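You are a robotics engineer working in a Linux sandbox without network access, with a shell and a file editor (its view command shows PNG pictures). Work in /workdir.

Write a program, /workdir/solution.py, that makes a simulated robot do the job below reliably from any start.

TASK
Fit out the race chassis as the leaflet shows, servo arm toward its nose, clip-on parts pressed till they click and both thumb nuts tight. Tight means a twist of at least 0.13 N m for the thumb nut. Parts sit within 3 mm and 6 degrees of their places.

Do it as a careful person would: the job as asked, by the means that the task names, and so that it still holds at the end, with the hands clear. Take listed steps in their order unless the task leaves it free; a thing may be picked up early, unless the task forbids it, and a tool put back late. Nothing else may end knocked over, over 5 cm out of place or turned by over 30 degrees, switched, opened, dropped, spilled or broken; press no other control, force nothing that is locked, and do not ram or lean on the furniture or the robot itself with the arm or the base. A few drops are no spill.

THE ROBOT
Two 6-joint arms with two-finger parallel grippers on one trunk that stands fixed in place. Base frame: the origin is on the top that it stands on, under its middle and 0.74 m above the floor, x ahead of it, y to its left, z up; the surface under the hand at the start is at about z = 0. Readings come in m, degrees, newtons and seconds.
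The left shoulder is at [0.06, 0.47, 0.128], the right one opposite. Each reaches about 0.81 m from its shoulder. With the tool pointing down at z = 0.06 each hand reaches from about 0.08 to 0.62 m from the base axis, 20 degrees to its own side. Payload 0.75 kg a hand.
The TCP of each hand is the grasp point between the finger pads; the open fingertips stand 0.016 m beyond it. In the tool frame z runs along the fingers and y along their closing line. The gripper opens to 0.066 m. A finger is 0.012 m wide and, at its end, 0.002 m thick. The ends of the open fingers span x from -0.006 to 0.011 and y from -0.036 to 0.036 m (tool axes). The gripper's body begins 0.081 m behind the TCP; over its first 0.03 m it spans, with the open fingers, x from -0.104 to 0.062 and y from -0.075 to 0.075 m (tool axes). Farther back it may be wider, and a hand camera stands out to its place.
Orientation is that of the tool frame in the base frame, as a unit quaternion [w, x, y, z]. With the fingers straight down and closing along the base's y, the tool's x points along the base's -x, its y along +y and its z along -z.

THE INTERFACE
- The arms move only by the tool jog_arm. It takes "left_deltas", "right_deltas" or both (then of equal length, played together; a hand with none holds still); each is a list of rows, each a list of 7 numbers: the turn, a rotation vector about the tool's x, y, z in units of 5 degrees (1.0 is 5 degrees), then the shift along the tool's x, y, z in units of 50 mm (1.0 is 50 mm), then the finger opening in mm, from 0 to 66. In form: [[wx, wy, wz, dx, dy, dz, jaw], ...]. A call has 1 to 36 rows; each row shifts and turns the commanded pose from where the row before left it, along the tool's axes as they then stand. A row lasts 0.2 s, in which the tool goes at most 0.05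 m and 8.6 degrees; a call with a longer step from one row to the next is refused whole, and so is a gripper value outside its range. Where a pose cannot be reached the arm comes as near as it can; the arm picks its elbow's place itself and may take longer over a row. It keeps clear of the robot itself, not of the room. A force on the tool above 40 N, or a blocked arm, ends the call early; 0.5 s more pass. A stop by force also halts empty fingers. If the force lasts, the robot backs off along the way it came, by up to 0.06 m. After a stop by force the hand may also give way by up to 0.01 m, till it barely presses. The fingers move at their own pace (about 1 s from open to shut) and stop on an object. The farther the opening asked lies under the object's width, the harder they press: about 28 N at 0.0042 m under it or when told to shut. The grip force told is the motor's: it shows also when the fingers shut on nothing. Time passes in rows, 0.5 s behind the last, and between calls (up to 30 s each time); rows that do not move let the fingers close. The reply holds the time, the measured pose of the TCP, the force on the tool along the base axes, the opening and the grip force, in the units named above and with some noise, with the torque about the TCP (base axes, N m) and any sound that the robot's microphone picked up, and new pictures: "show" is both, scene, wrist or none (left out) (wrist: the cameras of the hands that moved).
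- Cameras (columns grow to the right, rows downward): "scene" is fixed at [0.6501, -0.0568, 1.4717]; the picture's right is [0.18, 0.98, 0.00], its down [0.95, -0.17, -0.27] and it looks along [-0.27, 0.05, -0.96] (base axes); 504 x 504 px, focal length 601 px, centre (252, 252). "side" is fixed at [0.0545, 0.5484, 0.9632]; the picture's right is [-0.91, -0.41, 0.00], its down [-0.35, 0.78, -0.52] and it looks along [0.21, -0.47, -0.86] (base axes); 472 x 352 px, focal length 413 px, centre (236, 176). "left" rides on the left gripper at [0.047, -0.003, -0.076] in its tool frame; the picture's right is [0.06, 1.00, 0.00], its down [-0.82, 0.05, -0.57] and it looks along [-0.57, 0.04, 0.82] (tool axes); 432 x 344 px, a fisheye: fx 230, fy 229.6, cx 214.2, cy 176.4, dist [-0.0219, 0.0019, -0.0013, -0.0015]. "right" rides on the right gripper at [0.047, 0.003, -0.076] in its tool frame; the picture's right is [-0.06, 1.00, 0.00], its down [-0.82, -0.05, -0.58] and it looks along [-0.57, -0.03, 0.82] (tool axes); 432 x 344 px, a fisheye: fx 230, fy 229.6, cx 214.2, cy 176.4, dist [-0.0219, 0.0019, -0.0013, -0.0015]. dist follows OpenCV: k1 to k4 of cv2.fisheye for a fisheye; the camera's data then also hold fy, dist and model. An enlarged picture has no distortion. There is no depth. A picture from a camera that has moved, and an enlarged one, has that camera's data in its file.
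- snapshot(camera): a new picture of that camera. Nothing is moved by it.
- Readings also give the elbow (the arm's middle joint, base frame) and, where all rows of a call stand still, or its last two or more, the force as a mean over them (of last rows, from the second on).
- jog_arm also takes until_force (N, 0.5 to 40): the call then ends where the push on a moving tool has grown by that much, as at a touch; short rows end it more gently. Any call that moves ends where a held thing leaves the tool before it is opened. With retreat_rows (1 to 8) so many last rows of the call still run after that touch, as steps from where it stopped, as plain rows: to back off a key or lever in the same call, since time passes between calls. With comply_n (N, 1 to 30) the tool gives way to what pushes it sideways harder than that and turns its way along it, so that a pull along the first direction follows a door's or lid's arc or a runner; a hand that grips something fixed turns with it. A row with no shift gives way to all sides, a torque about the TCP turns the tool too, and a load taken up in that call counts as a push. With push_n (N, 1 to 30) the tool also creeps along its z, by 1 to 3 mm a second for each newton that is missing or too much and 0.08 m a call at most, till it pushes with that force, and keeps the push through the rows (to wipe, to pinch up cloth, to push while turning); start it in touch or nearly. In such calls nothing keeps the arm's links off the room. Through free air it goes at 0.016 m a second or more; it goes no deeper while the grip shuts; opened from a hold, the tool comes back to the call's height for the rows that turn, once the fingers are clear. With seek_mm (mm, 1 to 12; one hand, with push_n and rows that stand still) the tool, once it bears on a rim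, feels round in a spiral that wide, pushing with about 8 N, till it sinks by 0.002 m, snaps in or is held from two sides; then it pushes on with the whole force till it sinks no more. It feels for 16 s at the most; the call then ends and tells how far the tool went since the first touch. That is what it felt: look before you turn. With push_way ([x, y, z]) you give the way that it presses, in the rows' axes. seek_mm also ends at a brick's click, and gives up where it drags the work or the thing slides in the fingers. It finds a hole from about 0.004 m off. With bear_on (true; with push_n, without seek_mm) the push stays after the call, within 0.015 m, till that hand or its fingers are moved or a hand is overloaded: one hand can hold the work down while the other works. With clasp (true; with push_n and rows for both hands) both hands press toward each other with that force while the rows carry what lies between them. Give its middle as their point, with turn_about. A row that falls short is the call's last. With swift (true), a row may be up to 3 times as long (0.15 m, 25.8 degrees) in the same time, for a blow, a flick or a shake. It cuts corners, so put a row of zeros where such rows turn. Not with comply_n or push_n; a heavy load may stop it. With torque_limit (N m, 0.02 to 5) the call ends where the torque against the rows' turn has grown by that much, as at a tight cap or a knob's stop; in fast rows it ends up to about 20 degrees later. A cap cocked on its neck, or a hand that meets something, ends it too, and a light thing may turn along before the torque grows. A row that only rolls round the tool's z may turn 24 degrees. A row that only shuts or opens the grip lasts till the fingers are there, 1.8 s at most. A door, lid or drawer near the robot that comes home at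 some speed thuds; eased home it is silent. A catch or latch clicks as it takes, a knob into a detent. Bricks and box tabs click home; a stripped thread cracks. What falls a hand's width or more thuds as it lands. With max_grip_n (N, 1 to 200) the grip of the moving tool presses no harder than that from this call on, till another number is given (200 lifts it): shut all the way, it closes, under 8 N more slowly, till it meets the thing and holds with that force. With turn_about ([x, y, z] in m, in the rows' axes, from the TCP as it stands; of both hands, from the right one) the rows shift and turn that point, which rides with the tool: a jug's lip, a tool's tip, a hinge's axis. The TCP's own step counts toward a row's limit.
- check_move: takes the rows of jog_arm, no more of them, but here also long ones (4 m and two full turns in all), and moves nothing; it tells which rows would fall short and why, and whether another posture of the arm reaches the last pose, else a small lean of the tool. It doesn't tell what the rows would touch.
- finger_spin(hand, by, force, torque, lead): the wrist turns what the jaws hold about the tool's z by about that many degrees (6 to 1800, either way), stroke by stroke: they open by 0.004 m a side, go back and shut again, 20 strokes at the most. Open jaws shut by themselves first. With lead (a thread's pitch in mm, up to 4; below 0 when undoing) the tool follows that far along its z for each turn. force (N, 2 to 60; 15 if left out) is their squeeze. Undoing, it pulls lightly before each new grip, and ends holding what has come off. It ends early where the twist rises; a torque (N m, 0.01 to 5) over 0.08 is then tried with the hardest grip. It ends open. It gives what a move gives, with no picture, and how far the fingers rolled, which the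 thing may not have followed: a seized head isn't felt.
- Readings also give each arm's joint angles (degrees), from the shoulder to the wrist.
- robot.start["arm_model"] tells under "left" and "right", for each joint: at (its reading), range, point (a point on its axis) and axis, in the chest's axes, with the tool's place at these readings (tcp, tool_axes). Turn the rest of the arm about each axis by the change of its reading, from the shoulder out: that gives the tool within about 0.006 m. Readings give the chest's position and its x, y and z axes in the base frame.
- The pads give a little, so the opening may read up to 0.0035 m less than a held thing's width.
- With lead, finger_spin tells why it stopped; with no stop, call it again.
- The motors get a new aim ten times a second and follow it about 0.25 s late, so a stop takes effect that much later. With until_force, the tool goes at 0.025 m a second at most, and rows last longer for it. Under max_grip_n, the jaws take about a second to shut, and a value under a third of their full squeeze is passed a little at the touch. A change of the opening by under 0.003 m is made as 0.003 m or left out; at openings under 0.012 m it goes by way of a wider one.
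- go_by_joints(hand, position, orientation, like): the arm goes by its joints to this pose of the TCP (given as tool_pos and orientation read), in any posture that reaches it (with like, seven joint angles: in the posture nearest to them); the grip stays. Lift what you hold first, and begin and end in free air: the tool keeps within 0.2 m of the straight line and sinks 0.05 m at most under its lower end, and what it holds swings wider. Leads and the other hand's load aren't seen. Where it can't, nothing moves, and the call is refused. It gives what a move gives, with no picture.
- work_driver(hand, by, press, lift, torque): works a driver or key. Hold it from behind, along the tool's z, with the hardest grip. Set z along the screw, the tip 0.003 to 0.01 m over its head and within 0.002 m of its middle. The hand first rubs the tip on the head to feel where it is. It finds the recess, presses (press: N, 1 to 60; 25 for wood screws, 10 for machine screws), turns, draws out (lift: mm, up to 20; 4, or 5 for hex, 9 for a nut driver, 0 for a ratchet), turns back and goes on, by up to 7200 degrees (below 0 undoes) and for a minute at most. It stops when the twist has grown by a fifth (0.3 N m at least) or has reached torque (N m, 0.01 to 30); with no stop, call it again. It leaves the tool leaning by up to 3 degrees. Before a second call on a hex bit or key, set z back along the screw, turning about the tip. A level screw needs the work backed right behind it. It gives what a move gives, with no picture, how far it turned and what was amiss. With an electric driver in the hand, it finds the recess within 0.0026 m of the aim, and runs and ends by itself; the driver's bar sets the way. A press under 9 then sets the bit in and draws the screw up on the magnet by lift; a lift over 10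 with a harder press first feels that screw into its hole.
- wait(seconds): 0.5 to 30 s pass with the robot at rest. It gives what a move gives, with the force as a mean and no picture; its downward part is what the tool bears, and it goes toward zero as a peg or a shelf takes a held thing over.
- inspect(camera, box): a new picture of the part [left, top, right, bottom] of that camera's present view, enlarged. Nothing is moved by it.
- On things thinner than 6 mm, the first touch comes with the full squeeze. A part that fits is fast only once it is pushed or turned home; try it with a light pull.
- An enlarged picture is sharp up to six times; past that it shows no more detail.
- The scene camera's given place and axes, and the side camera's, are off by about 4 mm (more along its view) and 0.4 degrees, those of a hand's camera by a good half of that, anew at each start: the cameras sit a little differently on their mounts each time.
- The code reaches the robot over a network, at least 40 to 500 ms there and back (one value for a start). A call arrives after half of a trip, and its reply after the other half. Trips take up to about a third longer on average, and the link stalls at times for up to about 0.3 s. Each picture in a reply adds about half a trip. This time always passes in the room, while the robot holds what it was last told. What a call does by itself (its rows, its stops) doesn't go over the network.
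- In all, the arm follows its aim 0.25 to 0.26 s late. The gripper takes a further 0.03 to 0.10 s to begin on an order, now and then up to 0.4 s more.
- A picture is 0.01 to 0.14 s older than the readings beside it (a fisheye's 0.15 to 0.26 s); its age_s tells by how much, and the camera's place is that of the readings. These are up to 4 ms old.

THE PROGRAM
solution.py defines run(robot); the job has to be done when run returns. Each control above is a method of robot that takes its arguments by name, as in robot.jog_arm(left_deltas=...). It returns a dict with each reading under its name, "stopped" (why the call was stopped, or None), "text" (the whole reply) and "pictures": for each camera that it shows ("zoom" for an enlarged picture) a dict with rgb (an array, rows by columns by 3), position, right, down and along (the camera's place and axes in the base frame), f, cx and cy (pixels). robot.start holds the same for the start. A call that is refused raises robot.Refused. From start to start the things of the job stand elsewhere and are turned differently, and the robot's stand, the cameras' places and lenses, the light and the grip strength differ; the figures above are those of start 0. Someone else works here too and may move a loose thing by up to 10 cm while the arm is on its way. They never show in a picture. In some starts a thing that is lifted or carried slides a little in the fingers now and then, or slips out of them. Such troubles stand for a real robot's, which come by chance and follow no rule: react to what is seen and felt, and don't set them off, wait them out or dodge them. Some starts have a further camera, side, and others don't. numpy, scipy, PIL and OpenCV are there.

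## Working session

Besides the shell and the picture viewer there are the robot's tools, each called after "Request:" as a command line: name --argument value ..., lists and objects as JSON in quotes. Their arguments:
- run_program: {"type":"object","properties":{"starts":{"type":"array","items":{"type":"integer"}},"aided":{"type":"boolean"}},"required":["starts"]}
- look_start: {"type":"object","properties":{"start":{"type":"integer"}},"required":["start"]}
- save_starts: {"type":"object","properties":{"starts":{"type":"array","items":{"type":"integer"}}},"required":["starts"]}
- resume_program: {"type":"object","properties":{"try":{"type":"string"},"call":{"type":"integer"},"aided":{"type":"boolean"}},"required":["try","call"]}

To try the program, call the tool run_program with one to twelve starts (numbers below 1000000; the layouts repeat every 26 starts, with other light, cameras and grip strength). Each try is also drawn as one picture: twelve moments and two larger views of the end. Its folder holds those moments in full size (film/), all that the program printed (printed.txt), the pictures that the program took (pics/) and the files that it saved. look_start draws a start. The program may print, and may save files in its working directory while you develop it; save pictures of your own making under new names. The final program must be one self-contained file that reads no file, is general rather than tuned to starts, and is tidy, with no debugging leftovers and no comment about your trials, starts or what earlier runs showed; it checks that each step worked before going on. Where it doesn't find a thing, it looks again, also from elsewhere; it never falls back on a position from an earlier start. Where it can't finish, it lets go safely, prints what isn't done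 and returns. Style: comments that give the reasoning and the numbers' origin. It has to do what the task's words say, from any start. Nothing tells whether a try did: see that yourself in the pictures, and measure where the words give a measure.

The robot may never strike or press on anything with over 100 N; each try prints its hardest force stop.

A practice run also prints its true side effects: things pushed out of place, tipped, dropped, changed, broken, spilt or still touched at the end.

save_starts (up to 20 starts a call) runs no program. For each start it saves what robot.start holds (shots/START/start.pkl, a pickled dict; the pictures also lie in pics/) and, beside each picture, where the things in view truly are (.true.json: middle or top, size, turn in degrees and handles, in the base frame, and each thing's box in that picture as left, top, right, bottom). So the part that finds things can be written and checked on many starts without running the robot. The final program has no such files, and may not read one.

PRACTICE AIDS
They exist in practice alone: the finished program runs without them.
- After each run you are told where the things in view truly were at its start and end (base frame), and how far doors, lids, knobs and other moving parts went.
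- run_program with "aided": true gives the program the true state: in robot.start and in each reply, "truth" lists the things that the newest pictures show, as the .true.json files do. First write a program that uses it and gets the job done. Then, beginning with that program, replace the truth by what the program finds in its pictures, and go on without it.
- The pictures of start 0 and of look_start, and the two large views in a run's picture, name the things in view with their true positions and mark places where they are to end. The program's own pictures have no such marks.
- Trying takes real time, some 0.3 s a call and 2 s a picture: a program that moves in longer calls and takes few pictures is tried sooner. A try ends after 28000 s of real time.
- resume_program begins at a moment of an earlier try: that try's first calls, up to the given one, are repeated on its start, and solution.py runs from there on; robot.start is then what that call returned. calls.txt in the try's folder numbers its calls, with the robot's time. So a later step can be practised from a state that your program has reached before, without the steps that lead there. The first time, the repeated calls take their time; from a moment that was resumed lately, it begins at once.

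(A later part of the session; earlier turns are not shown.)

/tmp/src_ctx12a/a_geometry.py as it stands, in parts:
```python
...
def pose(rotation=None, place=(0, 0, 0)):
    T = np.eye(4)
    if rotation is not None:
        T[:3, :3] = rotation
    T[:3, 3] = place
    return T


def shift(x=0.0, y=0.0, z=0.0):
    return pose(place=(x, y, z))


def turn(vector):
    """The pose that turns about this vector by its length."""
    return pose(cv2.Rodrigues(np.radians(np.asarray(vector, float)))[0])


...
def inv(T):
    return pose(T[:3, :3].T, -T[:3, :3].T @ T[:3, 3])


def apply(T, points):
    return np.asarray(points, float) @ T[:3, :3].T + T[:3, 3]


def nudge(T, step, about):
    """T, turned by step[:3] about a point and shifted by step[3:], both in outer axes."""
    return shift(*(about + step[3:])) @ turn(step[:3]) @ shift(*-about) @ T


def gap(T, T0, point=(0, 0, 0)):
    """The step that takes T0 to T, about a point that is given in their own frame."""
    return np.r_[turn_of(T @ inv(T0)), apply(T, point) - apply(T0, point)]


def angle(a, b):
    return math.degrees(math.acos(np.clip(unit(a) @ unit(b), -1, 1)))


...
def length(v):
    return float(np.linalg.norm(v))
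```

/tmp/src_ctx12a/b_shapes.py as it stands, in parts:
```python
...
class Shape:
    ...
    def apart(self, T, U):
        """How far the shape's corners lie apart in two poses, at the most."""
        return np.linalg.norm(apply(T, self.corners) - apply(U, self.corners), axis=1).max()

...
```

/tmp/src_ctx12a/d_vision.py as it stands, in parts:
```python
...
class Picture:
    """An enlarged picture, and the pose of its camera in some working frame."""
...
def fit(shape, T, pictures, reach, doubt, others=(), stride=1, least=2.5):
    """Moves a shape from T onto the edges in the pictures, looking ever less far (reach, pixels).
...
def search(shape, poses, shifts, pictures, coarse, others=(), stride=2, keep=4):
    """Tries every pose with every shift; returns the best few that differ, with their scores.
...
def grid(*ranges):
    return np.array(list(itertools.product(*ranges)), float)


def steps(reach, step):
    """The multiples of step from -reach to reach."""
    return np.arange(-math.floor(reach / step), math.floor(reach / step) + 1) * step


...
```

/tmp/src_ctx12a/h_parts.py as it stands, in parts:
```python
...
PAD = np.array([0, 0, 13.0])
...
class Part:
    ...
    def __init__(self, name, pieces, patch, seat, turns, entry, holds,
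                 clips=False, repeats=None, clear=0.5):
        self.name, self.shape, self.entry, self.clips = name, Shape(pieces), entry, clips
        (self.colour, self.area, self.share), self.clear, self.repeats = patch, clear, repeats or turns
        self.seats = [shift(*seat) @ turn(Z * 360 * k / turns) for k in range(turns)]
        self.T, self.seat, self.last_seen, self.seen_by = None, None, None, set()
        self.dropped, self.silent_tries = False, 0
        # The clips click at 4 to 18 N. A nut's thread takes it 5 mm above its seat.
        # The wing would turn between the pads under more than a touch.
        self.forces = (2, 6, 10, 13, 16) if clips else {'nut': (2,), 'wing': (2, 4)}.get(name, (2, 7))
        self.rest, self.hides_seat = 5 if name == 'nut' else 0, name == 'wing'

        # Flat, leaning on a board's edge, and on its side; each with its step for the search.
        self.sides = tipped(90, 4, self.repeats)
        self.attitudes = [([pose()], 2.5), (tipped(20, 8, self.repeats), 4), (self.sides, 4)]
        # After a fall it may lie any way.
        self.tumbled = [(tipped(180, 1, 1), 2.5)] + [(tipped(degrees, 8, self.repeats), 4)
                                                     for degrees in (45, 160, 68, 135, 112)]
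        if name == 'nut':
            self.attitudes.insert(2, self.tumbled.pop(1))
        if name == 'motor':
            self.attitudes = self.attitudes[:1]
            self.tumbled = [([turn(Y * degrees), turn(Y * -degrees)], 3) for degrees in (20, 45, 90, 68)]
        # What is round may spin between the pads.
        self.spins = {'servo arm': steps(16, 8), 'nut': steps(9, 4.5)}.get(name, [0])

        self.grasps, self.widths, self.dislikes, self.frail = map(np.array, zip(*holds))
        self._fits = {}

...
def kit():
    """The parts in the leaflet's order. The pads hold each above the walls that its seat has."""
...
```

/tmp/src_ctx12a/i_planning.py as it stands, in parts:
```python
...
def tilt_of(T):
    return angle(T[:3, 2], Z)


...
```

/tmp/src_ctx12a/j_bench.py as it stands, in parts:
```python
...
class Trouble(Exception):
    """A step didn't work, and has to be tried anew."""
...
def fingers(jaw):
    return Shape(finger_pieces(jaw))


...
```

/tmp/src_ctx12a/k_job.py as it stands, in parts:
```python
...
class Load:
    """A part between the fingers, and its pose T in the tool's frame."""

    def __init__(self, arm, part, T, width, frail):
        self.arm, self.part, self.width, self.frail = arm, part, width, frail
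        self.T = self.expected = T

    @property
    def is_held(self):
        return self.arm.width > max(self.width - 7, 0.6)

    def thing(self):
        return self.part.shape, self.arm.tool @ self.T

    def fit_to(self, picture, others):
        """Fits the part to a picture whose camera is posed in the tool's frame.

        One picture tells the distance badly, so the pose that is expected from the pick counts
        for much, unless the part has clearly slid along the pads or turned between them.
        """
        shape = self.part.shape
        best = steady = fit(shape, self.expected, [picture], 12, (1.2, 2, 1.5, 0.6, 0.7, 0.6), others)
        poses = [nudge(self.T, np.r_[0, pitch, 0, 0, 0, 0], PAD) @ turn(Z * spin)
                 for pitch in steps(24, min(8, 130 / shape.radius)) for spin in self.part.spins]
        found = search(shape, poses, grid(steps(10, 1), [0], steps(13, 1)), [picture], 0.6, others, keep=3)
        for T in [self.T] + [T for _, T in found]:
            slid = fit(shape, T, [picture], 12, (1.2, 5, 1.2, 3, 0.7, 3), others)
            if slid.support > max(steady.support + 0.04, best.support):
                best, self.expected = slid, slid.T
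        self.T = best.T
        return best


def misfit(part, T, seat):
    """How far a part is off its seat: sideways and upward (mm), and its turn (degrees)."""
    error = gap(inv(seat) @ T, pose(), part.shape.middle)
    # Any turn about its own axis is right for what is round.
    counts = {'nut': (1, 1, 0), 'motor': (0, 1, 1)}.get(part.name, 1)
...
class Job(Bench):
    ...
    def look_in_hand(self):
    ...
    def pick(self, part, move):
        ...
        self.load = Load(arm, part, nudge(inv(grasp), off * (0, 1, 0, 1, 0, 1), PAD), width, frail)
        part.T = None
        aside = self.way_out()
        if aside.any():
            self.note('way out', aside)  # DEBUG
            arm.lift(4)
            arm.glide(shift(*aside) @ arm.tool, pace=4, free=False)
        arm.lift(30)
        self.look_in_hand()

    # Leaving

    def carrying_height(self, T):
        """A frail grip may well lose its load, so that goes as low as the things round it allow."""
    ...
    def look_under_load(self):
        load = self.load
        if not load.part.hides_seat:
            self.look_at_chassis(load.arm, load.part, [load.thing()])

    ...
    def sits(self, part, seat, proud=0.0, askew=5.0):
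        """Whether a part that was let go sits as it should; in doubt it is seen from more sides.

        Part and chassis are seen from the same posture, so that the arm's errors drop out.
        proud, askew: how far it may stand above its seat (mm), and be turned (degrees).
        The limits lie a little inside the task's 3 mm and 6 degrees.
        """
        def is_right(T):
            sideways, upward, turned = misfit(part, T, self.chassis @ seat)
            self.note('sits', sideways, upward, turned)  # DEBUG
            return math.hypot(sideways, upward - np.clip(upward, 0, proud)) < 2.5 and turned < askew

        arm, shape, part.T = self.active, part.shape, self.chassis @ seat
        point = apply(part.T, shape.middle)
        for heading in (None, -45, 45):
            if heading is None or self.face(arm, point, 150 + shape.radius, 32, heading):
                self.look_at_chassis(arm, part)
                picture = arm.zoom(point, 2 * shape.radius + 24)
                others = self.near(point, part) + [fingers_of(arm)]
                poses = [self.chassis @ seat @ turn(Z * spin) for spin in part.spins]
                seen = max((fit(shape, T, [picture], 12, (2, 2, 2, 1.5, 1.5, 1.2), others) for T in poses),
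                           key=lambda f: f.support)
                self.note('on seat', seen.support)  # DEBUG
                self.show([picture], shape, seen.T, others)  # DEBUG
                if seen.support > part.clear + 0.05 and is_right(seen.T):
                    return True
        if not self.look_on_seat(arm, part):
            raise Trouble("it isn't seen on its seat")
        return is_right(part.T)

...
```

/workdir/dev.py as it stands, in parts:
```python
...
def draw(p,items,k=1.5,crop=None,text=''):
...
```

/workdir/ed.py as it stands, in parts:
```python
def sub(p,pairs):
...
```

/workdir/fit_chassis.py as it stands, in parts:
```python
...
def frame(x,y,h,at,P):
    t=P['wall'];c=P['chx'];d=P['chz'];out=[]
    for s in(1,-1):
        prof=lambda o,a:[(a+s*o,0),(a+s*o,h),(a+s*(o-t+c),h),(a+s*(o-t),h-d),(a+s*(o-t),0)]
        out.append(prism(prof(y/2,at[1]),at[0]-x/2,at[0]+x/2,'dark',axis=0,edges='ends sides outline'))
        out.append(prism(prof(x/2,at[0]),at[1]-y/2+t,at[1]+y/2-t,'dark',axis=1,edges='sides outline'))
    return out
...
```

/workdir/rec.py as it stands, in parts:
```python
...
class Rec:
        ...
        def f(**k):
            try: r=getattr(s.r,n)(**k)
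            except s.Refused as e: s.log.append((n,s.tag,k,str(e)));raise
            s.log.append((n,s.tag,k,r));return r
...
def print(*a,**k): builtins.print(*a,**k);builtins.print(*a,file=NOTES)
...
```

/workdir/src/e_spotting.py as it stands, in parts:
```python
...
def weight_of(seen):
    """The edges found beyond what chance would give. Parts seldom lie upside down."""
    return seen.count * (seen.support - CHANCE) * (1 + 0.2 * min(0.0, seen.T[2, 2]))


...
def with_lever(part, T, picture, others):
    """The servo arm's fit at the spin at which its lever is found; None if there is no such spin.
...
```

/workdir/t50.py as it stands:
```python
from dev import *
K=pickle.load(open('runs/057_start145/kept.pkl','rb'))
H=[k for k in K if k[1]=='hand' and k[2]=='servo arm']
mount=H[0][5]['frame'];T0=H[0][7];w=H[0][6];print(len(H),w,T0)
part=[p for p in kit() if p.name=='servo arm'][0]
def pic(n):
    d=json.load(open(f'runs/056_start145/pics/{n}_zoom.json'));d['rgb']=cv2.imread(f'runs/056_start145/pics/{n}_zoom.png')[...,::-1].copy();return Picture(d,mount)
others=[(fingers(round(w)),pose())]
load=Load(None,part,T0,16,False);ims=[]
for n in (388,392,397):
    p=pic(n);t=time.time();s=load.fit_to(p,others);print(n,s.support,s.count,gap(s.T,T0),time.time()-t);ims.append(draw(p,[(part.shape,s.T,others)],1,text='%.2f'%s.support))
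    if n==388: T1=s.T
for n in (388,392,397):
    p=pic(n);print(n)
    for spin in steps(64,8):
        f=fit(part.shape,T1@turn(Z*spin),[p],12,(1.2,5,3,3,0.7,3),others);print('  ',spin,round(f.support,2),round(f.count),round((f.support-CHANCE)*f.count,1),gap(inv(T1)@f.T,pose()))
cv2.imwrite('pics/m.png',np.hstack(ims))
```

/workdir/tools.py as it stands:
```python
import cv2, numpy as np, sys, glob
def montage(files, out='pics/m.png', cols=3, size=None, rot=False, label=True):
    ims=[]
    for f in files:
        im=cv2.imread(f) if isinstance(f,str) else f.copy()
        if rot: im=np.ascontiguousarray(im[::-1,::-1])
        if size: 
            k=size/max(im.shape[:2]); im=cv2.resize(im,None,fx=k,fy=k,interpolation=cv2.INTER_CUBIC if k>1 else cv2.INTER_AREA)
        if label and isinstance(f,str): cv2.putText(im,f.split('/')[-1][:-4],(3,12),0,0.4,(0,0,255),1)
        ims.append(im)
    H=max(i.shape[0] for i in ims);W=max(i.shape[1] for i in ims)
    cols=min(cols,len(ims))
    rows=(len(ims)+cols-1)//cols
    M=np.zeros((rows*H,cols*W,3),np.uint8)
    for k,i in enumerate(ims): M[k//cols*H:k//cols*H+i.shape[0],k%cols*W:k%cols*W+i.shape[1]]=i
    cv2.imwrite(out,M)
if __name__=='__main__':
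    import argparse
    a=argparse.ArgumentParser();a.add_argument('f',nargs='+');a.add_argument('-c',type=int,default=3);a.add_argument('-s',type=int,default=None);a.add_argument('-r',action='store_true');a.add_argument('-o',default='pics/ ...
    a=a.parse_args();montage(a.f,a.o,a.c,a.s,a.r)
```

```bash
cd /workdir && export OMP_NUM_THREADS=1 OPENBLAS_NUM_THREADS=1 && cat > /tmp/e2.py <<'EOF'
from ed import sub
sub('src/k_job.py', [
('''    """A part between the fingers, and its pose T in the tool's frame."""

    def __init__(self, arm, part, T, width, frail):
        self.arm, self.part, self.width, self.frail = arm, part, width, frail
        self.T = self.expected = T
''','''    """A part between the fingers, and its pose T in the tool's frame."""

    def __init__(self, arm, part, T, width, frail):
        self.arm, self.part, self.width, self.frail = arm, part, width, frail
        self.T = self.expected = T
        self.spin_unknown = False
'''),
('''                best, self.expected = slid, slid.T
        self.T = best.T
''','''                best, self.expected = slid, slid.T
        # Held from above by its hub, the servo arm may spin till a finger hides its lever.
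        if self.part.name == 'servo arm' and tilt_of(best.T) > 122:
            spun = with_lever(self.part, best.T, picture, others)
            self.spin_unknown = spun is None
            if spun is not None and shape.apart(spun.T, best.T) > 1:
                best, self.expected = spun, spun.T
        self.T = best.T
'''),
('''                self.look_in_hand()
            self.look_under_load()
            tool = self.chassis @ seat @ shift(z=height)''','''                self.look_in_hand()
            if load.spin_unknown:
                raise Trouble("its lever isn't seen")
            self.look_under_load()
            tool = self.chassis @ seat @ shift(z=height)'''),
])
EOF
PYTHONPATH=. python /tmp/e2.py && cat > t54.py <<'EOF'
from dev import *
D=pickle.load(open('/tmp/horn.pkl','rb'))
part=[p for p in kit() if p.name=='servo arm'][0]
if sys.argv[1]=='nospin': part.spins=[0]
rng=np.random.default_rng(0);E=[];t=time.time();n=0
for run,k in D:
    _,_,_,before,expected,pd,w,T=k
    if tilt_of(T)<150 or run<'043': continue
    p=Picture(pd,pd['frame']);others=[(fingers(round(w)),pose())]
    for kind in range(3):
        spin=0 if kind==0 else rng.uniform(-40,40)
        step=np.r_[0,rng.uniform(-14,14),0,rng.uniform(-6,6),0,rng.uniform(-5,5)]*(kind==2)
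        T0=nudge(T,step,PAD)@turn(Z*spin)
        L=Load(None,part,T0,16,False);s=L.fit_to(p,others);e=gap(inv(T)@L.T,pose());n+=1
        E.append(np.r_[kind,L.spin_unknown,np.abs(e)])
        if L.spin_unknown or abs(e[2])>2 or length(e[3:5])>1 or length(e[:2])>3: print(run,k[0],kind,'spin %.0f'%spin,step,'unknown' if L.spin_unknown else '',e,round(s.support,2))
E=np.array(E)
for kind in range(3):
    e=E[E[:,0]==kind];print(kind,len(e),'unknown',e[:,1].sum(),'mean',e[:,2:].mean(0),'max',e[:,2:].max(0))
print((time.time()-t)/n)
EOF
python t54.py spin | tail -25; python t54.py nospin | tail -25; python t50.py | sed -n 5,7p
```

```text
043_start73 342 2 spin 24 [ 0.   -4.98  0.    3.56  0.   -2.75]  [-7.65 -2.9  -1.47  1.36 -3.8  -3.77] 0.6
043_start73 349 2 spin 28 [  0.   -10.11   0.     2.45   0.     3.21] unknown [-31.08   1.82  35.3    2.88 -10.37  -5.42] 0.32
044_start79 372 2 spin -40 [ 0.   -4.96  0.    5.89  0.   -2.35] unknown [  0.15  -0.12 -55.58   0.03  -0.01   0.06] 0.62
044_start79 377 2 spin 39 [0.   9.44 0.   3.34 0.   3.88] unknown [ 0.04  0.02 54.63 -0.03 -0.07  0.17] 0.63
044_start81 380 2 spin -2 [ 0.   -6.77  0.   -4.13  0.    2.12]  [-1.26  0.08 -0.38 -0.02 -1.03 -0.84] 0.73
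044_start81 388 1 spin 6 [ 0.  0.  0.  0.  0. -0.]  [-1.19 -0.1  -0.51  0.05 -1.   -0.83] 0.7
044_start81 388 2 spin -27 [ 0.   10.55  0.    4.74  0.   -4.52]  [-1.72  0.22 -0.47  0.02 -1.38 -1.1 ] 0.69
044_start84 371 2 spin 12 [ 0.   -7.04  0.    5.21  0.   -0.6 ] unknown [15.05 -4.78  2.63  1.25  4.65 -2.26] 0.43
044_start87 374 2 spin 34 [ 0.   -0.77  0.    4.75  0.   -0.4 ]  [-20.53  15.53  71.07   0.04  -7.44  -2.97] 0.44
050_start103 384 2 spin 27 [  0.   -13.59   0.     2.62   0.    -1.02] unknown [ 19.06 -15.54  42.06   2.37   7.78  -3.82] 0.39
050_start128 369 2 spin -37 [ 0.   13.64  0.    3.81  0.   -3.76] unknown [ -0.12   0.25 -53.19  -0.02   0.13  -0.24] 0.62
050_start128 387 2 spin -39 [  0.   -10.87   0.    -4.07   0.    -1.46] unknown [  0.27   0.24 -54.9   -0.05  -0.12   0.36] 0.66
050_start93 386 1 spin -40 [ 0.  0.  0.  0.  0. -0.]  [-1.06 -0.44 -0.05  0.13 -1.03  1.37] 0.64
050_start93 386 2 spin 29 [  0.   -13.99   0.     1.59   0.    -1.99] unknown [23.37 -9.28 43.91 -0.15  6.99 -1.52] 0.33
050_start94 391 1 spin -21 [ 0. -0.  0.  0.  0. -0.]  [-10.83  -2.86  -2.79   0.95  -3.91  -2.29] 0.62
050_start94 391 2 spin 32 [ 0.   10.08  0.    0.41  0.   -1.23]  [-3.1  -0.22 -0.    0.29 -1.39 -1.23] 0.68
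050_start94 400 2 spin 31 [ 0.   -3.73  0.    4.1   0.    0.05] unknown [-24.28   2.11  38.96   1.96  -7.41  -2.88] 0.36
050_start96 368 2 spin -34 [  0.   -11.04   0.     4.26   0.    -1.43]  [-12.12  -1.68  -2.17   0.75  -3.86  -1.96] 0.65
050_start97 368 1 spin -38 [ 0.  0.  0.  0.  0. -0.] unknown [ -0.35  -0.19 -54.19  -0.05  -0.35   0.45] 0.71
052_start18 337 2 spin -36 [ 0.   -6.54  0.   -5.21  0.   -4.58] unknown [-26.63 -12.93 -51.22   0.2   -8.07  -1.69] 0.26
057_start145 369 2 spin -37 [  0.   -10.27   0.     3.99   0.     1.87] unknown [  0.13   0.03 -53.39   0.04   0.14  -0.21] 0.55
0 106 unknown 0.0 mean [0.08 0.09 0.03 0.02 0.06 0.07] max [0.43 0.33 0.39 0.11 0.4  0.52]
1 106 unknown 1.0 mean [0.52 0.2  0.71 0.07 0.25 0.23] max [10.83  2.86 54.19  1.71  4.83  4.02]
2 106 unknown 15.0 mean [2.64 1.11 7.25 0.19 0.96 0.52] max [31.08 18.31 71.07  2.88 10.37  5.42]
0.36624054638844616
043_start65 358 2 spin -15 [ 0.   -8.88  0.    4.56  0.    3.12]  [-12.05  -3.77  -2.37   1.32  -4.11  -2.19] 0.59
043_start66 409 2 spin 39 [ 0.    2.    0.   -5.92  0.    2.73] unknown [-22.51   7.97  38.18   0.4   -8.4   -5.  ] 0.33
043_start73 342 2 spin 24 [ 0.   -4.98  0.    3.56  0.   -2.75]  [-7.15 -2.63 -1.69  1.1  -3.3  -2.89] 0.64
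043_start73 349 2 spin 28 [  0.   -10.11   0.     2.45   0.     3.21] unknown [-21.17  -0.27  28.2    2.45  -8.43  -6.07] 0.33
044_start81 380 2 spin -2 [ 0.   -6.77  0.   -4.13  0.    2.12]  [-1.26  0.08 -0.38 -0.02 -1.03 -0.84] 0.73
044_start81 388 2 spin -27 [ 0.   10.55  0.    4.74  0.   -4.52]  [-1.9  -0.02 -0.29  0.1  -1.52 -1.2 ] 0.68
044_start87 374 2 spin 34 [ 0.   -0.77  0.    4.75  0.   -0.4 ] unknown [-24.12   7.43  33.31   0.29  -8.16  -3.98] 0.33
050_start103 384 2 spin 27 [  0.   -13.59   0.     2.62   0.    -1.02]  [21.38 -7.82  0.12  2.5   9.94 -8.52] 0.41
050_start112 364 2 spin 5 [ 0.   13.39  0.   -0.96  0.    4.88]  [-7.05  2.01  2.12 -0.63 -2.99 -2.24] 0.65
050_start85 403 2 spin -6 [ 0.   -5.64  0.    5.71  0.   -1.35]  [-12.66  -3.35  -2.78   1.02  -3.82  -1.71] 0.6
050_start85 414 2 spin -25 [ 0.   -0.85  0.    5.91  0.   -4.84]  [-3.41 -0.15 -0.05  0.35 -1.64 -1.62] 0.62
050_start93 386 2 spin 29 [  0.   -13.99   0.     1.59   0.    -1.99]  [-1.04 -0.39 -0.04  0.12 -1.    1.33] 0.64
050_start94 391 2 spin 32 [ 0.   10.08  0.    0.41  0.   -1.23]  [-3.1  -0.22 -0.    0.29 -1.39 -1.23] 0.68
050_start94 400 2 spin 31 [ 0.   -3.73  0.    4.1   0.    0.05] unknown [-24.08   0.25  31.69   2.65  -8.94  -5.93] 0.38
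050_start95 378 2 spin -13 [  0.   -13.99   0.    -0.21   0.     1.08]  [-18.82   0.23   3.42   0.37 -11.91  -8.92] 0.37
050_start96 368 2 spin -34 [  0.   -11.04   0.     4.26   0.    -1.43] unknown [-29.76 -17.87 -32.63   2.09  -8.16   0.12] 0.32
050_start96 373 2 spin -8 [ 0.   -0.22  0.    2.06  0.   -1.29]  [-12.19  -2.9   -1.83   0.92  -3.63  -1.25] 0.68
052_start18 337 2 spin -36 [ 0.   -6.54  0.   -5.21  0.   -4.58]  [-21.64 -16.77 -72.33   0.38  -8.79  -4.84] 0.41
052_start18 341 2 spin 13 [ 0.    6.32  0.    0.76  0.   -4.3 ]  [ 3.52 -0.1   0.14 -0.05  1.52  1.39] 0.65
057_start144 349 2 spin 8 [ 0.   -9.9   0.   -5.37  0.    3.31]  [-4.66  0.6  -0.35 -0.08 -1.65 -1.  ] 0.63
057_start144 361 2 spin 25 [ 0.   -4.33  0.    2.3   0.    4.88]  [-7.51  0.02 -0.96  0.27 -3.46 -3.24] 0.56
0 106 unknown 0.0 mean [0.08 0.09 0.03 0.02 0.06 0.07] max [0.43 0.33 0.39 0.11 0.4  0.52]
1 106 unknown 0.0 mean [0.16 0.14 0.07 0.03 0.1  0.13] max [0.92 0.46 0.28 0.11 0.7  0.93]
2 106 unknown 8.0 mean [3.51 1.21 3.3  0.28 1.42 0.94] max [29.76 17.87 72.33  2.97 11.91  8.92]
0.3009922316989059
388 0.7597245881752733 94.83958799524615 [ 0.27 -0.41 15.16  0.95 -0.06  1.26] 0.33304715156555176
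392 0.7339347112649612 82.83958799524613 [ 0.13 -0.8  -9.17  1.05 -0.04  1.64] 0.4228641986846924
397 0.7370089984812485 83.83958799524615 [ 0.15 -0.79 -9.35  1.06 -0.05  1.64] 0.412325382232666
```

```bash
cd /workdir && export OMP_NUM_THREADS=1 OPENBLAS_NUM_THREADS=1 && cp /tmp/src_ctx12a/e_spotting.py src/ && cat > /tmp/e3.py <<'EOF'
from ed import sub
import re
s=open('src/k_job.py').read()
a=s.index("        shape = self.part.shape\n        best = steady");b=s.index("        self.T = best.T\n        return best")
s=s[:a]+'''        shape, fits = self.part.shape, []
        best = fit(shape, self.expected, [picture], 12, (1.2, 2, 1.5, 0.6, 0.7, 0.6), others)
        for spun in (self.T @ turn(Z * spin) for spin in self.part.spins):
            poses = [nudge(spun, np.r_[0, pitch, 0, 0, 0, 0], PAD)
                     for pitch in steps(24, min(8, 130 / shape.radius))]
            found = search(shape, poses, grid(steps(10, 1), [0], steps(13, 1)), [picture], 0.6, others, keep=3)
            fits.append(max((fit(shape, T, [picture], 12, (1.2, 5, 1.2, 3, 0.7, 3), others)
                             for T in [spun] + [T for _, T in found]), key=lambda f: f.support))
        # The servo arm's hub fits at any spin, and all the better if a finger would hide the lever.
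        # So the spins are judged by the number of edges: the lever adds 10 to 20, and chance 3.
        slid, middling = max(fits, key=weight_of), np.median([weight_of(f) for f in fits])
        if slid.support > best.support + 0.04:
            best, self.expected = slid, slid.T
        self.spin_unknown = self.part.name == 'servo arm' and weight_of(best) < middling + 6
'''+s[b:]
open('src/k_job.py','w').write(s)
sub('src/k_job.py',[('''(2, 2, 2, 1.5, 1.5, 1.2), others) for T in poses),
                           key=lambda f: f.support)''','''(2, 2, 2, 1.5, 1.5, 1.2), others) for T in poses),
                           key=weight_of)''')])
sub('src/h_parts.py',[("'servo arm': steps(16, 8)","'servo arm': steps(42, 6)")])
EOF
PYTHONPATH=. python /tmp/e3.py && python t54.py spin | tail -25;  python t50.py | sed -n 5,7p
```

```text
044_start81 380 2 spin -2 [ 0.   -6.77  0.   -4.13  0.    2.12]  [-1.26  0.08 -0.38 -0.02 -1.03 -0.84] 0.73
0 106 unknown 0.0 mean [0.08 0.09 0.03 0.02 0.06 0.07] max [0.43 0.33 0.39 0.11 0.4  0.52]
1 106 unknown 0.0 mean [0.23 0.12 0.17 0.04 0.12 0.14] max [1.12 0.45 0.53 0.16 0.92 1.21]
2 106 unknown 0.0 mean [0.28 0.11 0.15 0.04 0.14 0.16] max [1.67 0.6  0.67 0.15 1.03 0.9 ]
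0.9510352529069912
388 0.7588937825866315 94.83958799524615 [ 0.32 -0.54 14.89  0.9  -0.1   1.32] 1.0008659362792969
392 0.7330842848835286 82.83958799524613 [ 0.22 -0.97 -9.28  0.96 -0.06  1.77] 0.7322592735290527
397 0.7330303013095801 83.83958799524615 [ 0.18 -0.81 -9.36  1.03 -0.05  1.68] 0.8525900840759277
```

```bash
cd /workdir && export OMP_NUM_THREADS=1 OPENBLAS_NUM_THREADS=1 && cat > t55.py <<'EOF'
from dev import *
P={p.name:p for p in kit()}
D=[]
for f in sorted(glob.glob('runs/04[34]*/kept.pkl')+glob.glob('runs/05[047]*/kept.pkl')):
    K=pickle.load(open(f,'rb'));D+=[(f.split('/')[1],k) for k in K if k[1]=='hand' and (k[2]=='nut' or k[2]=='servo arm' and tilt_of(k[7])<150)]
print(len(D));E=[]
for run,k in D:
    _,_,name,before,expected,pd,w,T=k;part=P[name]
    p=Picture(pd,pd['frame']);others=[(fingers(round(w)),pose())]
    L=Load(None,part,before,16,False);L.expected=expected;s=L.fit_to(p,others);e=gap(L.T,T,part.shape.middle)
    ax=angle(L.T[:3,2],T[:3,2]);jump=L.expected is not expected
    if name=='nut': E.append([ax,length(e[3:]),jump])
    if (ax if name=='nut' else length(e[:3]))>2 or length(e[3:])>0.8: print(run,k[0],name,'w %.0f tilt %.0f'%(w,180-tilt_of(T)),e,round(s.support,2),jump)
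E=np.array(E);print(len(E),E.mean(0),E.max(0))
D=pickle.load(open('/tmp/horn.pkl','rb'));part=P['servo arm'];R=[]
for run,k in D[::3]:
    _,_,_,before,expected,pd,w,T=k
    if tilt_of(T)<150 or run<'043': continue
    p=Picture(pd,pd['frame']);others=[(fingers(round(w)),pose())]
    L=Load(None,part,T@turn(Z*180),16,False);s=L.fit_to(p,others);R.append(L.spin_unknown)
print('flagged',sum(R),len(R))
EOF
python t55.py
```

```text
310
043_start57 412 servo arm w 31 tilt 63 [10.25 -0.46  5.56  0.49 -0.1  -0.93] 0.82 True
043_start57 870 nut w 18 tilt 59 [ 7.85 -0.06  4.61 -0.07 -0.88  0.15] 0.41 True
043_start66 626 nut w 17 tilt 22 [-2.12 13.22  7.83 -0.49 -0.15  1.05] 0.57 True
043_start66 631 nut w 17 tilt 20 [-0.42 11.41 -0.79  3.06  0.02 -3.39] 0.6 True
044_start102 828 nut w 18 tilt 25 [-0.61 -9.56  0.19 -0.89  0.04 -0.43] 0.57 True
044_start79 671 nut w 13 tilt 90 [ 1.04  0.1   0.01  0.55 -0.24 -1.  ] 0.52 True
054_start18 537 servo arm w 15 tilt 45 [-13.37   6.18 -12.47   0.83  -2.91  -4.02] 0.39 True
054_start18 541 servo arm w 15 tilt 59 [42.3  -8.83 30.18 10.48  6.41 11.38] 0.45 True
054_start18 545 servo arm w 15 tilt 54 [22.62 -4.21 18.17  0.06  3.59  1.81] 0.56 True
292 [0.15 0.04 0.08] [13.28  4.57  1.  ]
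flagged 35 35
```

```bash
cd /workdir && export OMP_NUM_THREADS=1 OPENBLAS_NUM_THREADS=1 && diff -r /tmp/src_ctx12a src; cat > t56.py <<'EOF'
from dev import *
P={p.name:p for p in kit()};ims=[[],[]]
for run,idx in [('043_start57',412),('043_start57',870),('043_start66',626),('043_start66',631),('044_start102',828),('054_start18',541)]:
    K=pickle.load(open(f'runs/{run}/kept.pkl','rb'));k=[k for k in K if k[0]==idx and k[1]=='hand'][0]
    _,_,name,before,expected,pd,w,T=k;part=P[name]
    p=Picture(pd,pd['frame']);others=[(fingers(round(w)),pose())]
    L=Load(None,part,before,16,False);L.expected=expected;s=L.fit_to(p,others)
    o=fit(part.shape,T,[p],2.5,(.1,)*6,others)
    for r,(U,sup) in enumerate([(T,o.support),(s.T,s.support)]):
        ims[r].append(cv2.resize(draw(p,[(part.shape,U,others)],1.5,crop=25,text='%d %.2f'%(idx,sup)),(250,250),interpolation=cv2.INTER_AREA))
cv2.imwrite('pics/m.png',np.vstack([np.hstack(r) for r in ims]))
EOF
python t56.py; grep -n "^\[6[23][0-9]\]" runs/043_start66/notes.txt | cut -c1-150; grep -n "^\[8[23][0-9]\]" runs/044_start102/notes.txt | cut -c1-150
```

```text
diff -r /tmp/src_ctx12a/h_parts.py src/h_parts.py
78c78
<         self.spins = {'servo arm': steps(16, 8), 'nut': steps(9, 4.5)}.get(name, [0])
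---
>         self.spins = {'servo arm': steps(42, 6), 'nut': steps(9, 4.5)}.get(name, [0])
diff -r /tmp/src_ctx12a/k_job.py src/k_job.py
23a24
>         self.spin_unknown = False
38,46c39,52
<         shape = self.part.shape
<         best = steady = fit(shape, self.expected, [picture], 12, (1.2, 2, 1.5, 0.6, 0.7, 0.6), others)
<         poses = [nudge(self.T, np.r_[0, pitch, 0, 0, 0, 0], PAD) @ turn(Z * spin)
<                  for pitch in steps(24, min(8, 130 / shape.radius)) for spin in self.part.spins]
<         found = search(shape, poses, grid(steps(10, 1), [0], steps(13, 1)), [picture], 0.6, others, keep=3)
<         for T in [self.T] + [T for _, T in found]:
<             slid = fit(shape, T, [picture], 12, (1.2, 5, 1.2, 3, 0.7, 3), others)
<             if slid.support > max(steady.support + 0.04, best.support):
<                 best, self.expected = slid, slid.T
---
>         shape, fits = self.part.shape, []
>         best = fit(shape, self.expected, [picture], 12, (1.2, 2, 1.5, 0.6, 0.7, 0.6), others)
>         for spun in (self.T @ turn(Z * spin) for spin in self.part.spins):
>             poses = [nudge(spun, np.r_[0, pitch, 0, 0, 0, 0], PAD)
>                      for pitch in steps(24, min(8, 130 / shape.radius))]
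>             found = search(shape, poses, grid(steps(10, 1), [0], steps(13, 1)), [picture], 0.6, others, keep=3)
>             fits.append(max((fit(shape, T, [picture], 12, (1.2, 5, 1.2, 3, 0.7, 3), others)
>                              for T in [spun] + [T for _, T in found]), key=lambda f: f.support))
>         # The servo arm's hub fits at any spin, and all the better if a finger would hide the lever.
>         # So the spins are judged by the number of edges: the lever adds 10 to 20, and chance 3.
>         slid, middling = max(fits, key=weight_of), np.median([weight_of(f) for f in fits])
>         if slid.support > best.support + 0.04:
>             best, self.expected = slid, slid.T
>         self.spin_unknown = self.part.name == 'servo arm' and weight_of(best) < middling + 6
273a280,281
>             if load.spin_unknown:
>                 raise Trouble("its lever isn't seen")
357c365
<                            key=lambda f: f.support)
---
>                            key=weight_of)
301:[622] at grasp [ 0.11 -0.06 -0.05  0.21 -0.32  0.68]
302:[624] width 17.4 18.6 31.8
303:[626] in hand 0.29 [  0.49 -17.3   -1.04   1.25  -0.62  -0.19] SLID 17.4
304:[631] in hand 0.46 [-2.97  2.03  8.04 -3.65 -0.13  6.5 ] SLID 17.4
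305:[632] chassis 0.71 409 [-0.3  -0.13 -0.07 -0.74  0.6  -0.18]
306:[635] over seat [ 0.09 -0.06 -0.12 -0.26  0.26 17.2 ]
307:[636] in hand 0.6 [-0.43 11.31 -0.27  3.09  0.   -3.52] SLID 17.4
308:[637] chassis 0.76 358 [-0.09 -0.14  0.06  0.1   0.46 -0.29]
309:[639] over seat [ 0.08  0.07 -0.24  0.14  0.43 13.96]
365:[821] over seat [ 0.08  0.   -0.07  0.8   0.09 17.49]
366:[822] in hand 0.57 [ 0.15  0.12 -0.39  0.09  0.   -0.12]  17.5
367:[823] chassis 0.71 96 [ 0.05 -0.03  0.99  1.73 -0.34  0.72]
368:[825] over seat [-0.17  0.03  0.12  1.13  0.18 13.49]
369:[826] pressed 2 [ 0.59 -0.44 -0.01  2.57  2.14 11.75] [ 5.8  8.  13.3] []
370:[828] in hand 0.57 [ 0.75 -3.13 -1.03  0.44  0.02 -0.99] SLID 17.5
371:[829] chassis 0.62 26 [ 0.    0.   -0.53 -1.05 -0.02 -0.14]
372:[829] seated 4.62 12.95 2.53
373:[831] in hand 0.58 [-0.05 -0.16 -0.13 -0.01 -0.02  0.05]  17.5
374:[832] chassis 0.67 42 [-0.01  0.   -0.71 -0.94  0.47 -0.66]
375:[834] over seat [ 0.05 -0.14 -0.14 -0.4  -0.44 16.02]
376:[835] in hand 0.57 [-0.26 -0.22 -0.01 -0.03  0.02  0.03]  17.5
377:[836] chassis 0.61 83 [ 0.01 -0.02  0.35  0.98  0.39  0.17]
```

View /workdir/pics/m.png

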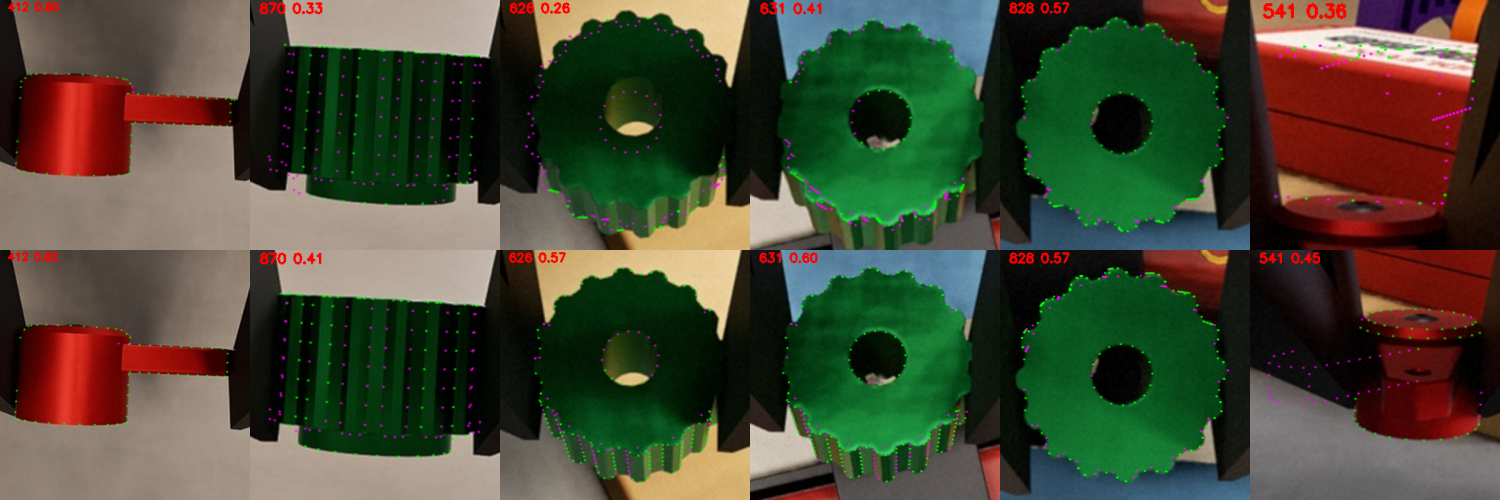

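```bash
cd /workdir && export OMP_NUM_THREADS=1 OPENBLAS_NUM_THREADS=1 && cat > /tmp/e4.py <<'EOF'
from ed import sub
sub('src/k_job.py',[
('''        shape, fits = self.part.shape, []
''','''        shape, shifts, fits = self.part.shape, grid(steps(10, 1), [0], steps(13, 1)), []
'''),
('''            found = search(shape, poses, grid(steps(10, 1), [0], steps(13, 1)), [picture], 0.6, others, keep=3)
''','''            found = search(shape, poses, shifts, [picture], 0.6, others, keep=3)
'''),
('''        # So the spins are judged by the number of edges: the lever adds 10 to 20, and chance 3.
        slid, middling = max(fits, key=weight_of), np.median([weight_of(f) for f in fits])
        if slid.support > best.support + 0.04:
            best, self.expected = slid, slid.T
        self.spin_unknown = self.part.name == 'servo arm' and weight_of(best) < middling + 6
''','''        # So its spins are judged by the number of edges: the lever adds 10 to 20, and chance 3.
        has_lever = self.part.name == 'servo arm'
        slid = max(fits, key=weight_of if has_lever else lambda f: f.support)
        if slid.support > best.support + 0.04:
            best, self.expected = slid, slid.T
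        self.spin_unknown = has_lever and weight_of(best) < np.median([weight_of(f) for f in fits]) + 6
''')])
EOF
PYTHONPATH=. python /tmp/e4.py && python t55.py; cat t42.py; cat > t57.py <<'EOF'
from dev import *
rows=pickle.load(open('/tmp/poses.pkl','rb'))
for Yw,Zw in [(90,-100),(90,-111),(95,-100)]:
  R=[]
  for run,i,h,T,q,bad,w in rows:
    S=np.array([60,470 if h=='left' else -470,0])
    if length((T[:3,3]-S)[:2])>300 or T[2,3]>200: continue
    P=apply(T,[(0,Yw,Zw),(0,-Yw,Zw)])-S
    R.append((np.linalg.norm(P[:,:2],axis=1).min(),bad,run,i))
  R.sort();print(Yw,Zw,' '.join('%s%.0f(%s)'%('BAD' if b else '',r,run[4:]+':'+str(i)) for r,b,run,i in R[:45]));print()
EOF
python t57.py
```

```text
310
043_start57 412 servo arm w 31 tilt 63 [10.25 -0.46  5.56  0.49 -0.1  -0.93] 0.82 True
043_start57 870 nut w 18 tilt 59 [ 7.85 -0.06  4.61 -0.07 -0.88  0.15] 0.41 True
043_start66 626 nut w 17 tilt 22 [-2.12 13.22  7.83 -0.49 -0.15  1.05] 0.57 True
043_start66 631 nut w 17 tilt 20 [-0.42 11.41 -0.79  3.06  0.02 -3.39] 0.6 True
044_start102 828 nut w 18 tilt 25 [-0.61 -9.56  0.19 -0.89  0.04 -0.43] 0.57 True
044_start102 848 nut w 18 tilt 25 [-0.32 -8.88 -0.33 -0.83  0.04 -0.36] 0.62 True
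044_start79 671 nut w 13 tilt 90 [ 1.04  0.1   0.01  0.55 -0.24 -1.  ] 0.52 True
054_start18 537 servo arm w 15 tilt 45 [-13.37   6.18 -12.47   0.83  -2.91  -4.02] 0.39 True
054_start18 541 servo arm w 15 tilt 59 [42.3  -8.83 30.18 10.48  6.41 11.38] 0.45 True
054_start18 545 servo arm w 15 tilt 54 [22.62 -4.21 18.17  0.06  3.59  1.81] 0.56 True
292 [0.17 0.04 0.08] [13.28  4.57  1.  ]
flagged 35 35
"""t42.py MODE N [names]: planner legs for parts moved about the bench. MODE: up, side, over"""
import sys,time,pickle,numpy as np,build,glob
for _f in sorted(glob.glob('/workdir/src/*.py')): exec(compile(open(_f).read(),_f,'exec'))
S=pickle.load(open('states/050_start93_586.pkl','rb'))
class F:
    start=S['start'];Refused=KeyError
J=Job(F());J.note=lambda *a:None
mode,N=sys.argv[1],int(sys.argv[2]);names=sys.argv[3].split(',') if len(sys.argv)>3 else [p.name for p in J.parts]
only=[int(v) for v in sys.argv[4].split(',')] if len(sys.argv)>4 else None
RIGHT={'motor','heat sink','battery','brace','wing'}
LAY=[(375,-15),(325,-115),(325,-15),(325,-15),(375,-115),(375,35),(375,-65),(325,35),(325,85),(375,85)]
bad=0
for n in only or range(N):
    rng=np.random.default_rng(n)
    cx,cy=LAY[rng.integers(len(LAY))];name=names[n%len(names)]
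    J.chassis=shift(cx,cy+9,28);J.boards=[(BOARDS[1],shift(cx+10,cy+325)),(BOARDS[0],shift(cx+10,cy-300))]
    k=[p.name for p in J.parts].index(name);part=J.parts[k]
    for i,p in enumerate(J.parts): p.seat=p.seats[0] if i<k else None;p.T=None
    side=-1 if name in RIGHT else 1
    while True:
        att={'up':pose(),'side':turn(Y*90)@turn(Z*-12) if name=='servo arm' else part.sides[rng.integers(len(part.sides))],'over':turn(X*180)}[mode]
        att=turn(Z*rng.uniform(0,360))@att
        a=rng.uniform(0,6.28);xy=np.array([cx+10+rng.uniform(-130,130),cy+9+side*rng.uniform(245,390)])+rng.uniform(50,100)*np.array([np.cos(a),np.sin(a)])
        T=resting(part,att,xy);pts=apply(T,part.shape.corners)
        on=[b.distance(apply(inv(B),pts*(1,1,0)+(0,0,3)))<0 for b,B in J.boards];on=np.any(on,0)
        if on.any() and not on.all(): continue
        if on.all(): T=shift(z=6)@T;pts=pts+(0,0,6)
        rel=pts[:,:2]-(cx,cy+9)
        if ((rel[:,0]>180)&(rel[:,1]>-215)&(rel[:,1]<230)).any(): continue
        if clearance(np.r_[pts,pts*(1,1,0)+(0,0,8)],J.obstacles(part)[3:])>8: break
    part.T=T;out=[];t=time.time();ok=False
    for leg in range(6):
        route=J.route_of(part)
        try: m=J.plan(route,[])
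        except Trouble: out.append('NONE');break
        out.append(f"{m.arm.name[0]} c{m.cost:.0f} w{part.widths[m.grasp]:.0f} {180-tilt_of(m.source.tools[m.grasp]):.0f}>{180-tilt_of(m.target.tools[m.grasp]):.0f} "+('seat' if m.target.seat is not None else f"t{tilt_of(m.target.T):.0f}"))
        if m.target.seat is not None: ok=True;break
        part.T=m.target.rests
    bad+=not ok
    if not ok or mode!='up' or only: print(n,'OK ' if ok else 'BAD',cx,cy,name,np.round(xy-(cx,cy+9)),' | '.join(out),f'{time.time()-t:.0f}s',flush=True)
print('bad',bad,'of',N)
90 -100 72(start66:593) 72(start66:586) 72(start103:205) 72(start97:116) 72(start66:591) 72(start103:111) 72(start103:109) BAD73(start66:589) 73(start66:592) 73(start66:587) 73(start103:207) 73(start62:87) 74(start62:86) 76(start18:111) 76(start18:109) 77(start18:109) 77(start144:562) 77(start144:555) 77(start144:561) 77(start144:560) 78(start96:122) BAD78(start144:558) 78(start144:556) 78(start96:120) 79(start84:63) 79(start66:601) 79(start103:203) 79(start144:570) 79(start54:125) 79(start85:340) 79(start94:125) 79(start103:107) 79(start54:124) 80(start79:63) 80(start84:64) 80(start84:66) 80(start144:85) 80(start144:577) 80(start144:576) 80(start85:348) 80(start144:571) 81(start144:575) 81(start144:87) 81(start144:547) BAD81(start144:573)

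90 -111 71(start66:593) 72(start66:586) 72(start103:205) 72(start66:591) 72(start103:111) BAD72(start66:589) 72(start66:592) 72(start103:109) 73(start62:87) 73(start66:587) 73(start97:116) 73(start103:207) 73(start62:86) 76(start18:111) 77(start18:109) 77(start18:109) 77(start85:340) 78(start144:562) 78(start144:561) 78(start144:555) 78(start103:203) 78(start96:122) 78(start144:560) BAD78(start144:558) 78(start66:601) 79(start85:348) 79(start103:107) 79(start144:570) 79(start84:63) 79(start96:120) 79(start94:125) 79(start54:125) 79(start144:85) 79(start144:556) 79(start79:63) 79(start54:124) 80(start84:64) 80(start144:577) 80(start84:66) 80(start144:87) 80(start144:576) 80(start85:333) 80(start85:339) 80(start85:349) 80(start144:571)

95 -100 67(start66:593) 67(start66:586) 67(start97:116) 67(start103:205) 67(start66:591) 67(start103:111) 68(start103:109) BAD68(start66:589) 68(start66:592) 68(start66:587) 68(start62:87) 68(start103:207) 69(start62:86) 71(start18:111) 71(start18:109) 72(start18:109) 72(start144:562) 72(start144:555) 72(start144:561) 73(start96:122) 73(start144:560) BAD73(start144:558) 73(start96:120) 73(start144:556) 74(start84:63) 74(start54:125) 74(start66:601) 74(start103:203) 74(start144:570) 74(start94:125) 75(start54:124) 75(start79:63) 75(start85:340) 75(start84:64) 75(start84:66) 75(start103:107) 75(start144:85) 75(start144:577) 75(start144:576) 76(start85:348) 76(start144:571) 76(start144:575) 76(start144:87) 76(start79:65) BAD76(start144:573)
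```

```bash
cd /workdir && export OMP_NUM_THREADS=1 OPENBLAS_NUM_THREADS=1 && cat > t58.py <<'EOF'
from dev import *
P={p.name:p for p in kit()};part=P['nut']
D=[]
for f in sorted(glob.glob('runs/04[34]*/kept.pkl')+glob.glob('runs/05[047]*/kept.pkl')):
    K=pickle.load(open(f,'rb'));D+=[(f.split('/')[1],k) for k in K if k[1]=='hand' and k[2]=='nut']
for run,k in D:
    _,_,name,before,expected,pd,w,T=k
    p=Picture(pd,pd['frame']);others=[(fingers(round(w)),pose())]
    st=fit(part.shape,expected,[p],12,(1.2,2,1.5,.6,.7,.6),others)
    L=Load(None,part,before,16,False);L.expected=expected;s=L.fit_to(p,others)
    if L.expected is not expected: print(run,k[0],'lean %.0f'%(180-tilt_of(st.T)),'%.2f -> %.2f  +%.3f'%(st.support,s.support,s.support-st.support),gap(s.T,st.T,part.shape.middle),'old moved',length(gap(T,st.T)[:2]).round(1))
EOF
python t58.py; (time python t42.py up 140) 2>&1 | tail -8
```

```text
bad 0 of 140

real	0m49.378s
user	0m49.032s
sys	0m0.305sTraceback (most recent call last):
  File "/workdir/t58.py", line 11, in <module>
    if L.expected is not expected: print(run,k[0],'lean %.0f'%(180-tilt_of(st.T)),'%.2f -> %.2f  +%.3f'%(st.support,s.support,s.support-st.support),gap(s.T,st.T,part.shape.middle),'old moved',length(gap(T,st.T)[:2]).round(1))
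                                                                                                                                                                                                ^^^^^^^^^^^^^^^^^^^^^^^^^^^^^
AttributeError: 'float' object has no attribute 'round'
```

```bash
cd /workdir && export OMP_NUM_THREADS=1 OPENBLAS_NUM_THREADS=1 && sed -i 's/length(gap(T,st.T)\[:2\]).round(1)/round(length(gap(T,st.T)[:2]),1)/' t58.py && python t58.py; (time python t42.py side 42 "servo arm,nut,clamp,heat sink,battery,fan") > /tmp/side_before.txt 2>&1; grep -c OK /tmp/side_before.txt; grep "BAD\|bad\|real" /tmp/side_before.txt
```

```text
043_start57 834 lean 100 0.17 -> 0.26  +0.087 [11.37  0.68  1.75 -0.    0.26  0.14] old moved 8.9
043_start57 870 lean 59 0.33 -> 0.41  +0.075 [ 7.85 -0.06  4.61 -0.07 -0.88  0.15] old moved 0.0
043_start62 619 lean 25 0.55 -> 0.60  +0.050 [ 0.07  0.64 -0.41 -0.04  0.01  0.19] old moved 0.0
043_start66 626 lean 6 0.17 -> 0.57  +0.395 [-0.55 -3.31  5.97  0.47 -0.79  0.61] old moved 16.6
043_start66 631 lean 22 0.15 -> 0.60  +0.458 [-2.33 13.48  8.07 -1.07  0.13  2.78] old moved 3.5
043_start66 636 lean 23 0.45 -> 0.60  +0.154 [-1.33 13.7  -0.8   3.43  0.16 -3.54] old moved 13.8
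043_start73 689 lean 15 0.18 -> 0.54  +0.361 [-1.4   2.07  6.02  0.1  -0.64  1.58] old moved 2.5
044_start102 828 lean 22 0.12 -> 0.57  +0.456 [  3.18 -11.93  -5.56  -0.65   0.01  -1.43] old moved 4.0
044_start102 848 lean 25 0.58 -> 0.62  +0.042 [-0.32 -8.88 -0.33 -0.83  0.04 -0.36] old moved 0.0
044_start102 862 lean 25 0.54 -> 0.63  +0.082 [ 0.44 -8.25 -0.43 -0.77 -0.02 -0.32] old moved 7.8
044_start102 875 lean 33 0.48 -> 0.55  +0.072 [-1.31 -5.63 -0.55 -0.23  0.18 -0.74] old moved 5.8
044_start79 671 lean 90 0.48 -> 0.52  +0.043 [ 1.04  0.1   0.01  0.55 -0.24 -1.  ] old moved 0.0
044_start79 676 lean 90 0.57 -> 0.66  +0.087 [ 0.75  4.74  0.16  1.53 -0.22 -1.54] old moved 4.8
044_start79 743 lean 61 0.25 -> 0.62  +0.373 [-8.57  1.8   4.81  0.54  0.22  0.92] old moved 8.8
044_start87 569 lean 30 0.56 -> 0.62  +0.059 [ 0.64 -2.5  -0.02 -0.17 -0.07 -0.23] old moved 3.8
044_start87 574 lean 32 0.59 -> 0.65  +0.057 [ 0.63 -0.59  0.08 -0.02 -0.06 -0.08] old moved 0.0
044_start87 580 lean 32 0.59 -> 0.67  +0.075 [ 0.25 -0.68 -0.11 -0.02 -0.02 -0.1 ] old moved 0.0
044_start87 587 lean 32 0.59 -> 0.68  +0.095 [ 0.55 -0.19 -0.03  0.01 -0.05 -0.05] old moved 0.1
044_start89 682 lean 26 0.56 -> 0.60  +0.042 [-0.22 -7.43 -0.04 -0.55  0.03 -0.56] old moved 7.4
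050_start103 592 lean 31 0.58 -> 0.66  +0.081 [ 0.32  6.81 -0.31  0.52 -0.    0.42] old moved 6.4
050_start128 603 lean 56 0.27 -> 0.38  +0.107 [ 0.43 -2.6   0.58 -1.9  -0.71  3.71] old moved 2.6
050_start85 784 lean 15 0.19 -> 0.49  +0.304 [-1.31  5.82 -3.31 -0.1  -1.61 -0.64] old moved 6.0
054_start18 1260 lean 121 0.31 -> 0.62  +0.313 [10.7  -0.05 -7.32 -0.69  0.18  1.09] old moved 7.7
42
bad 0 of 42
real	5m37.204s
```

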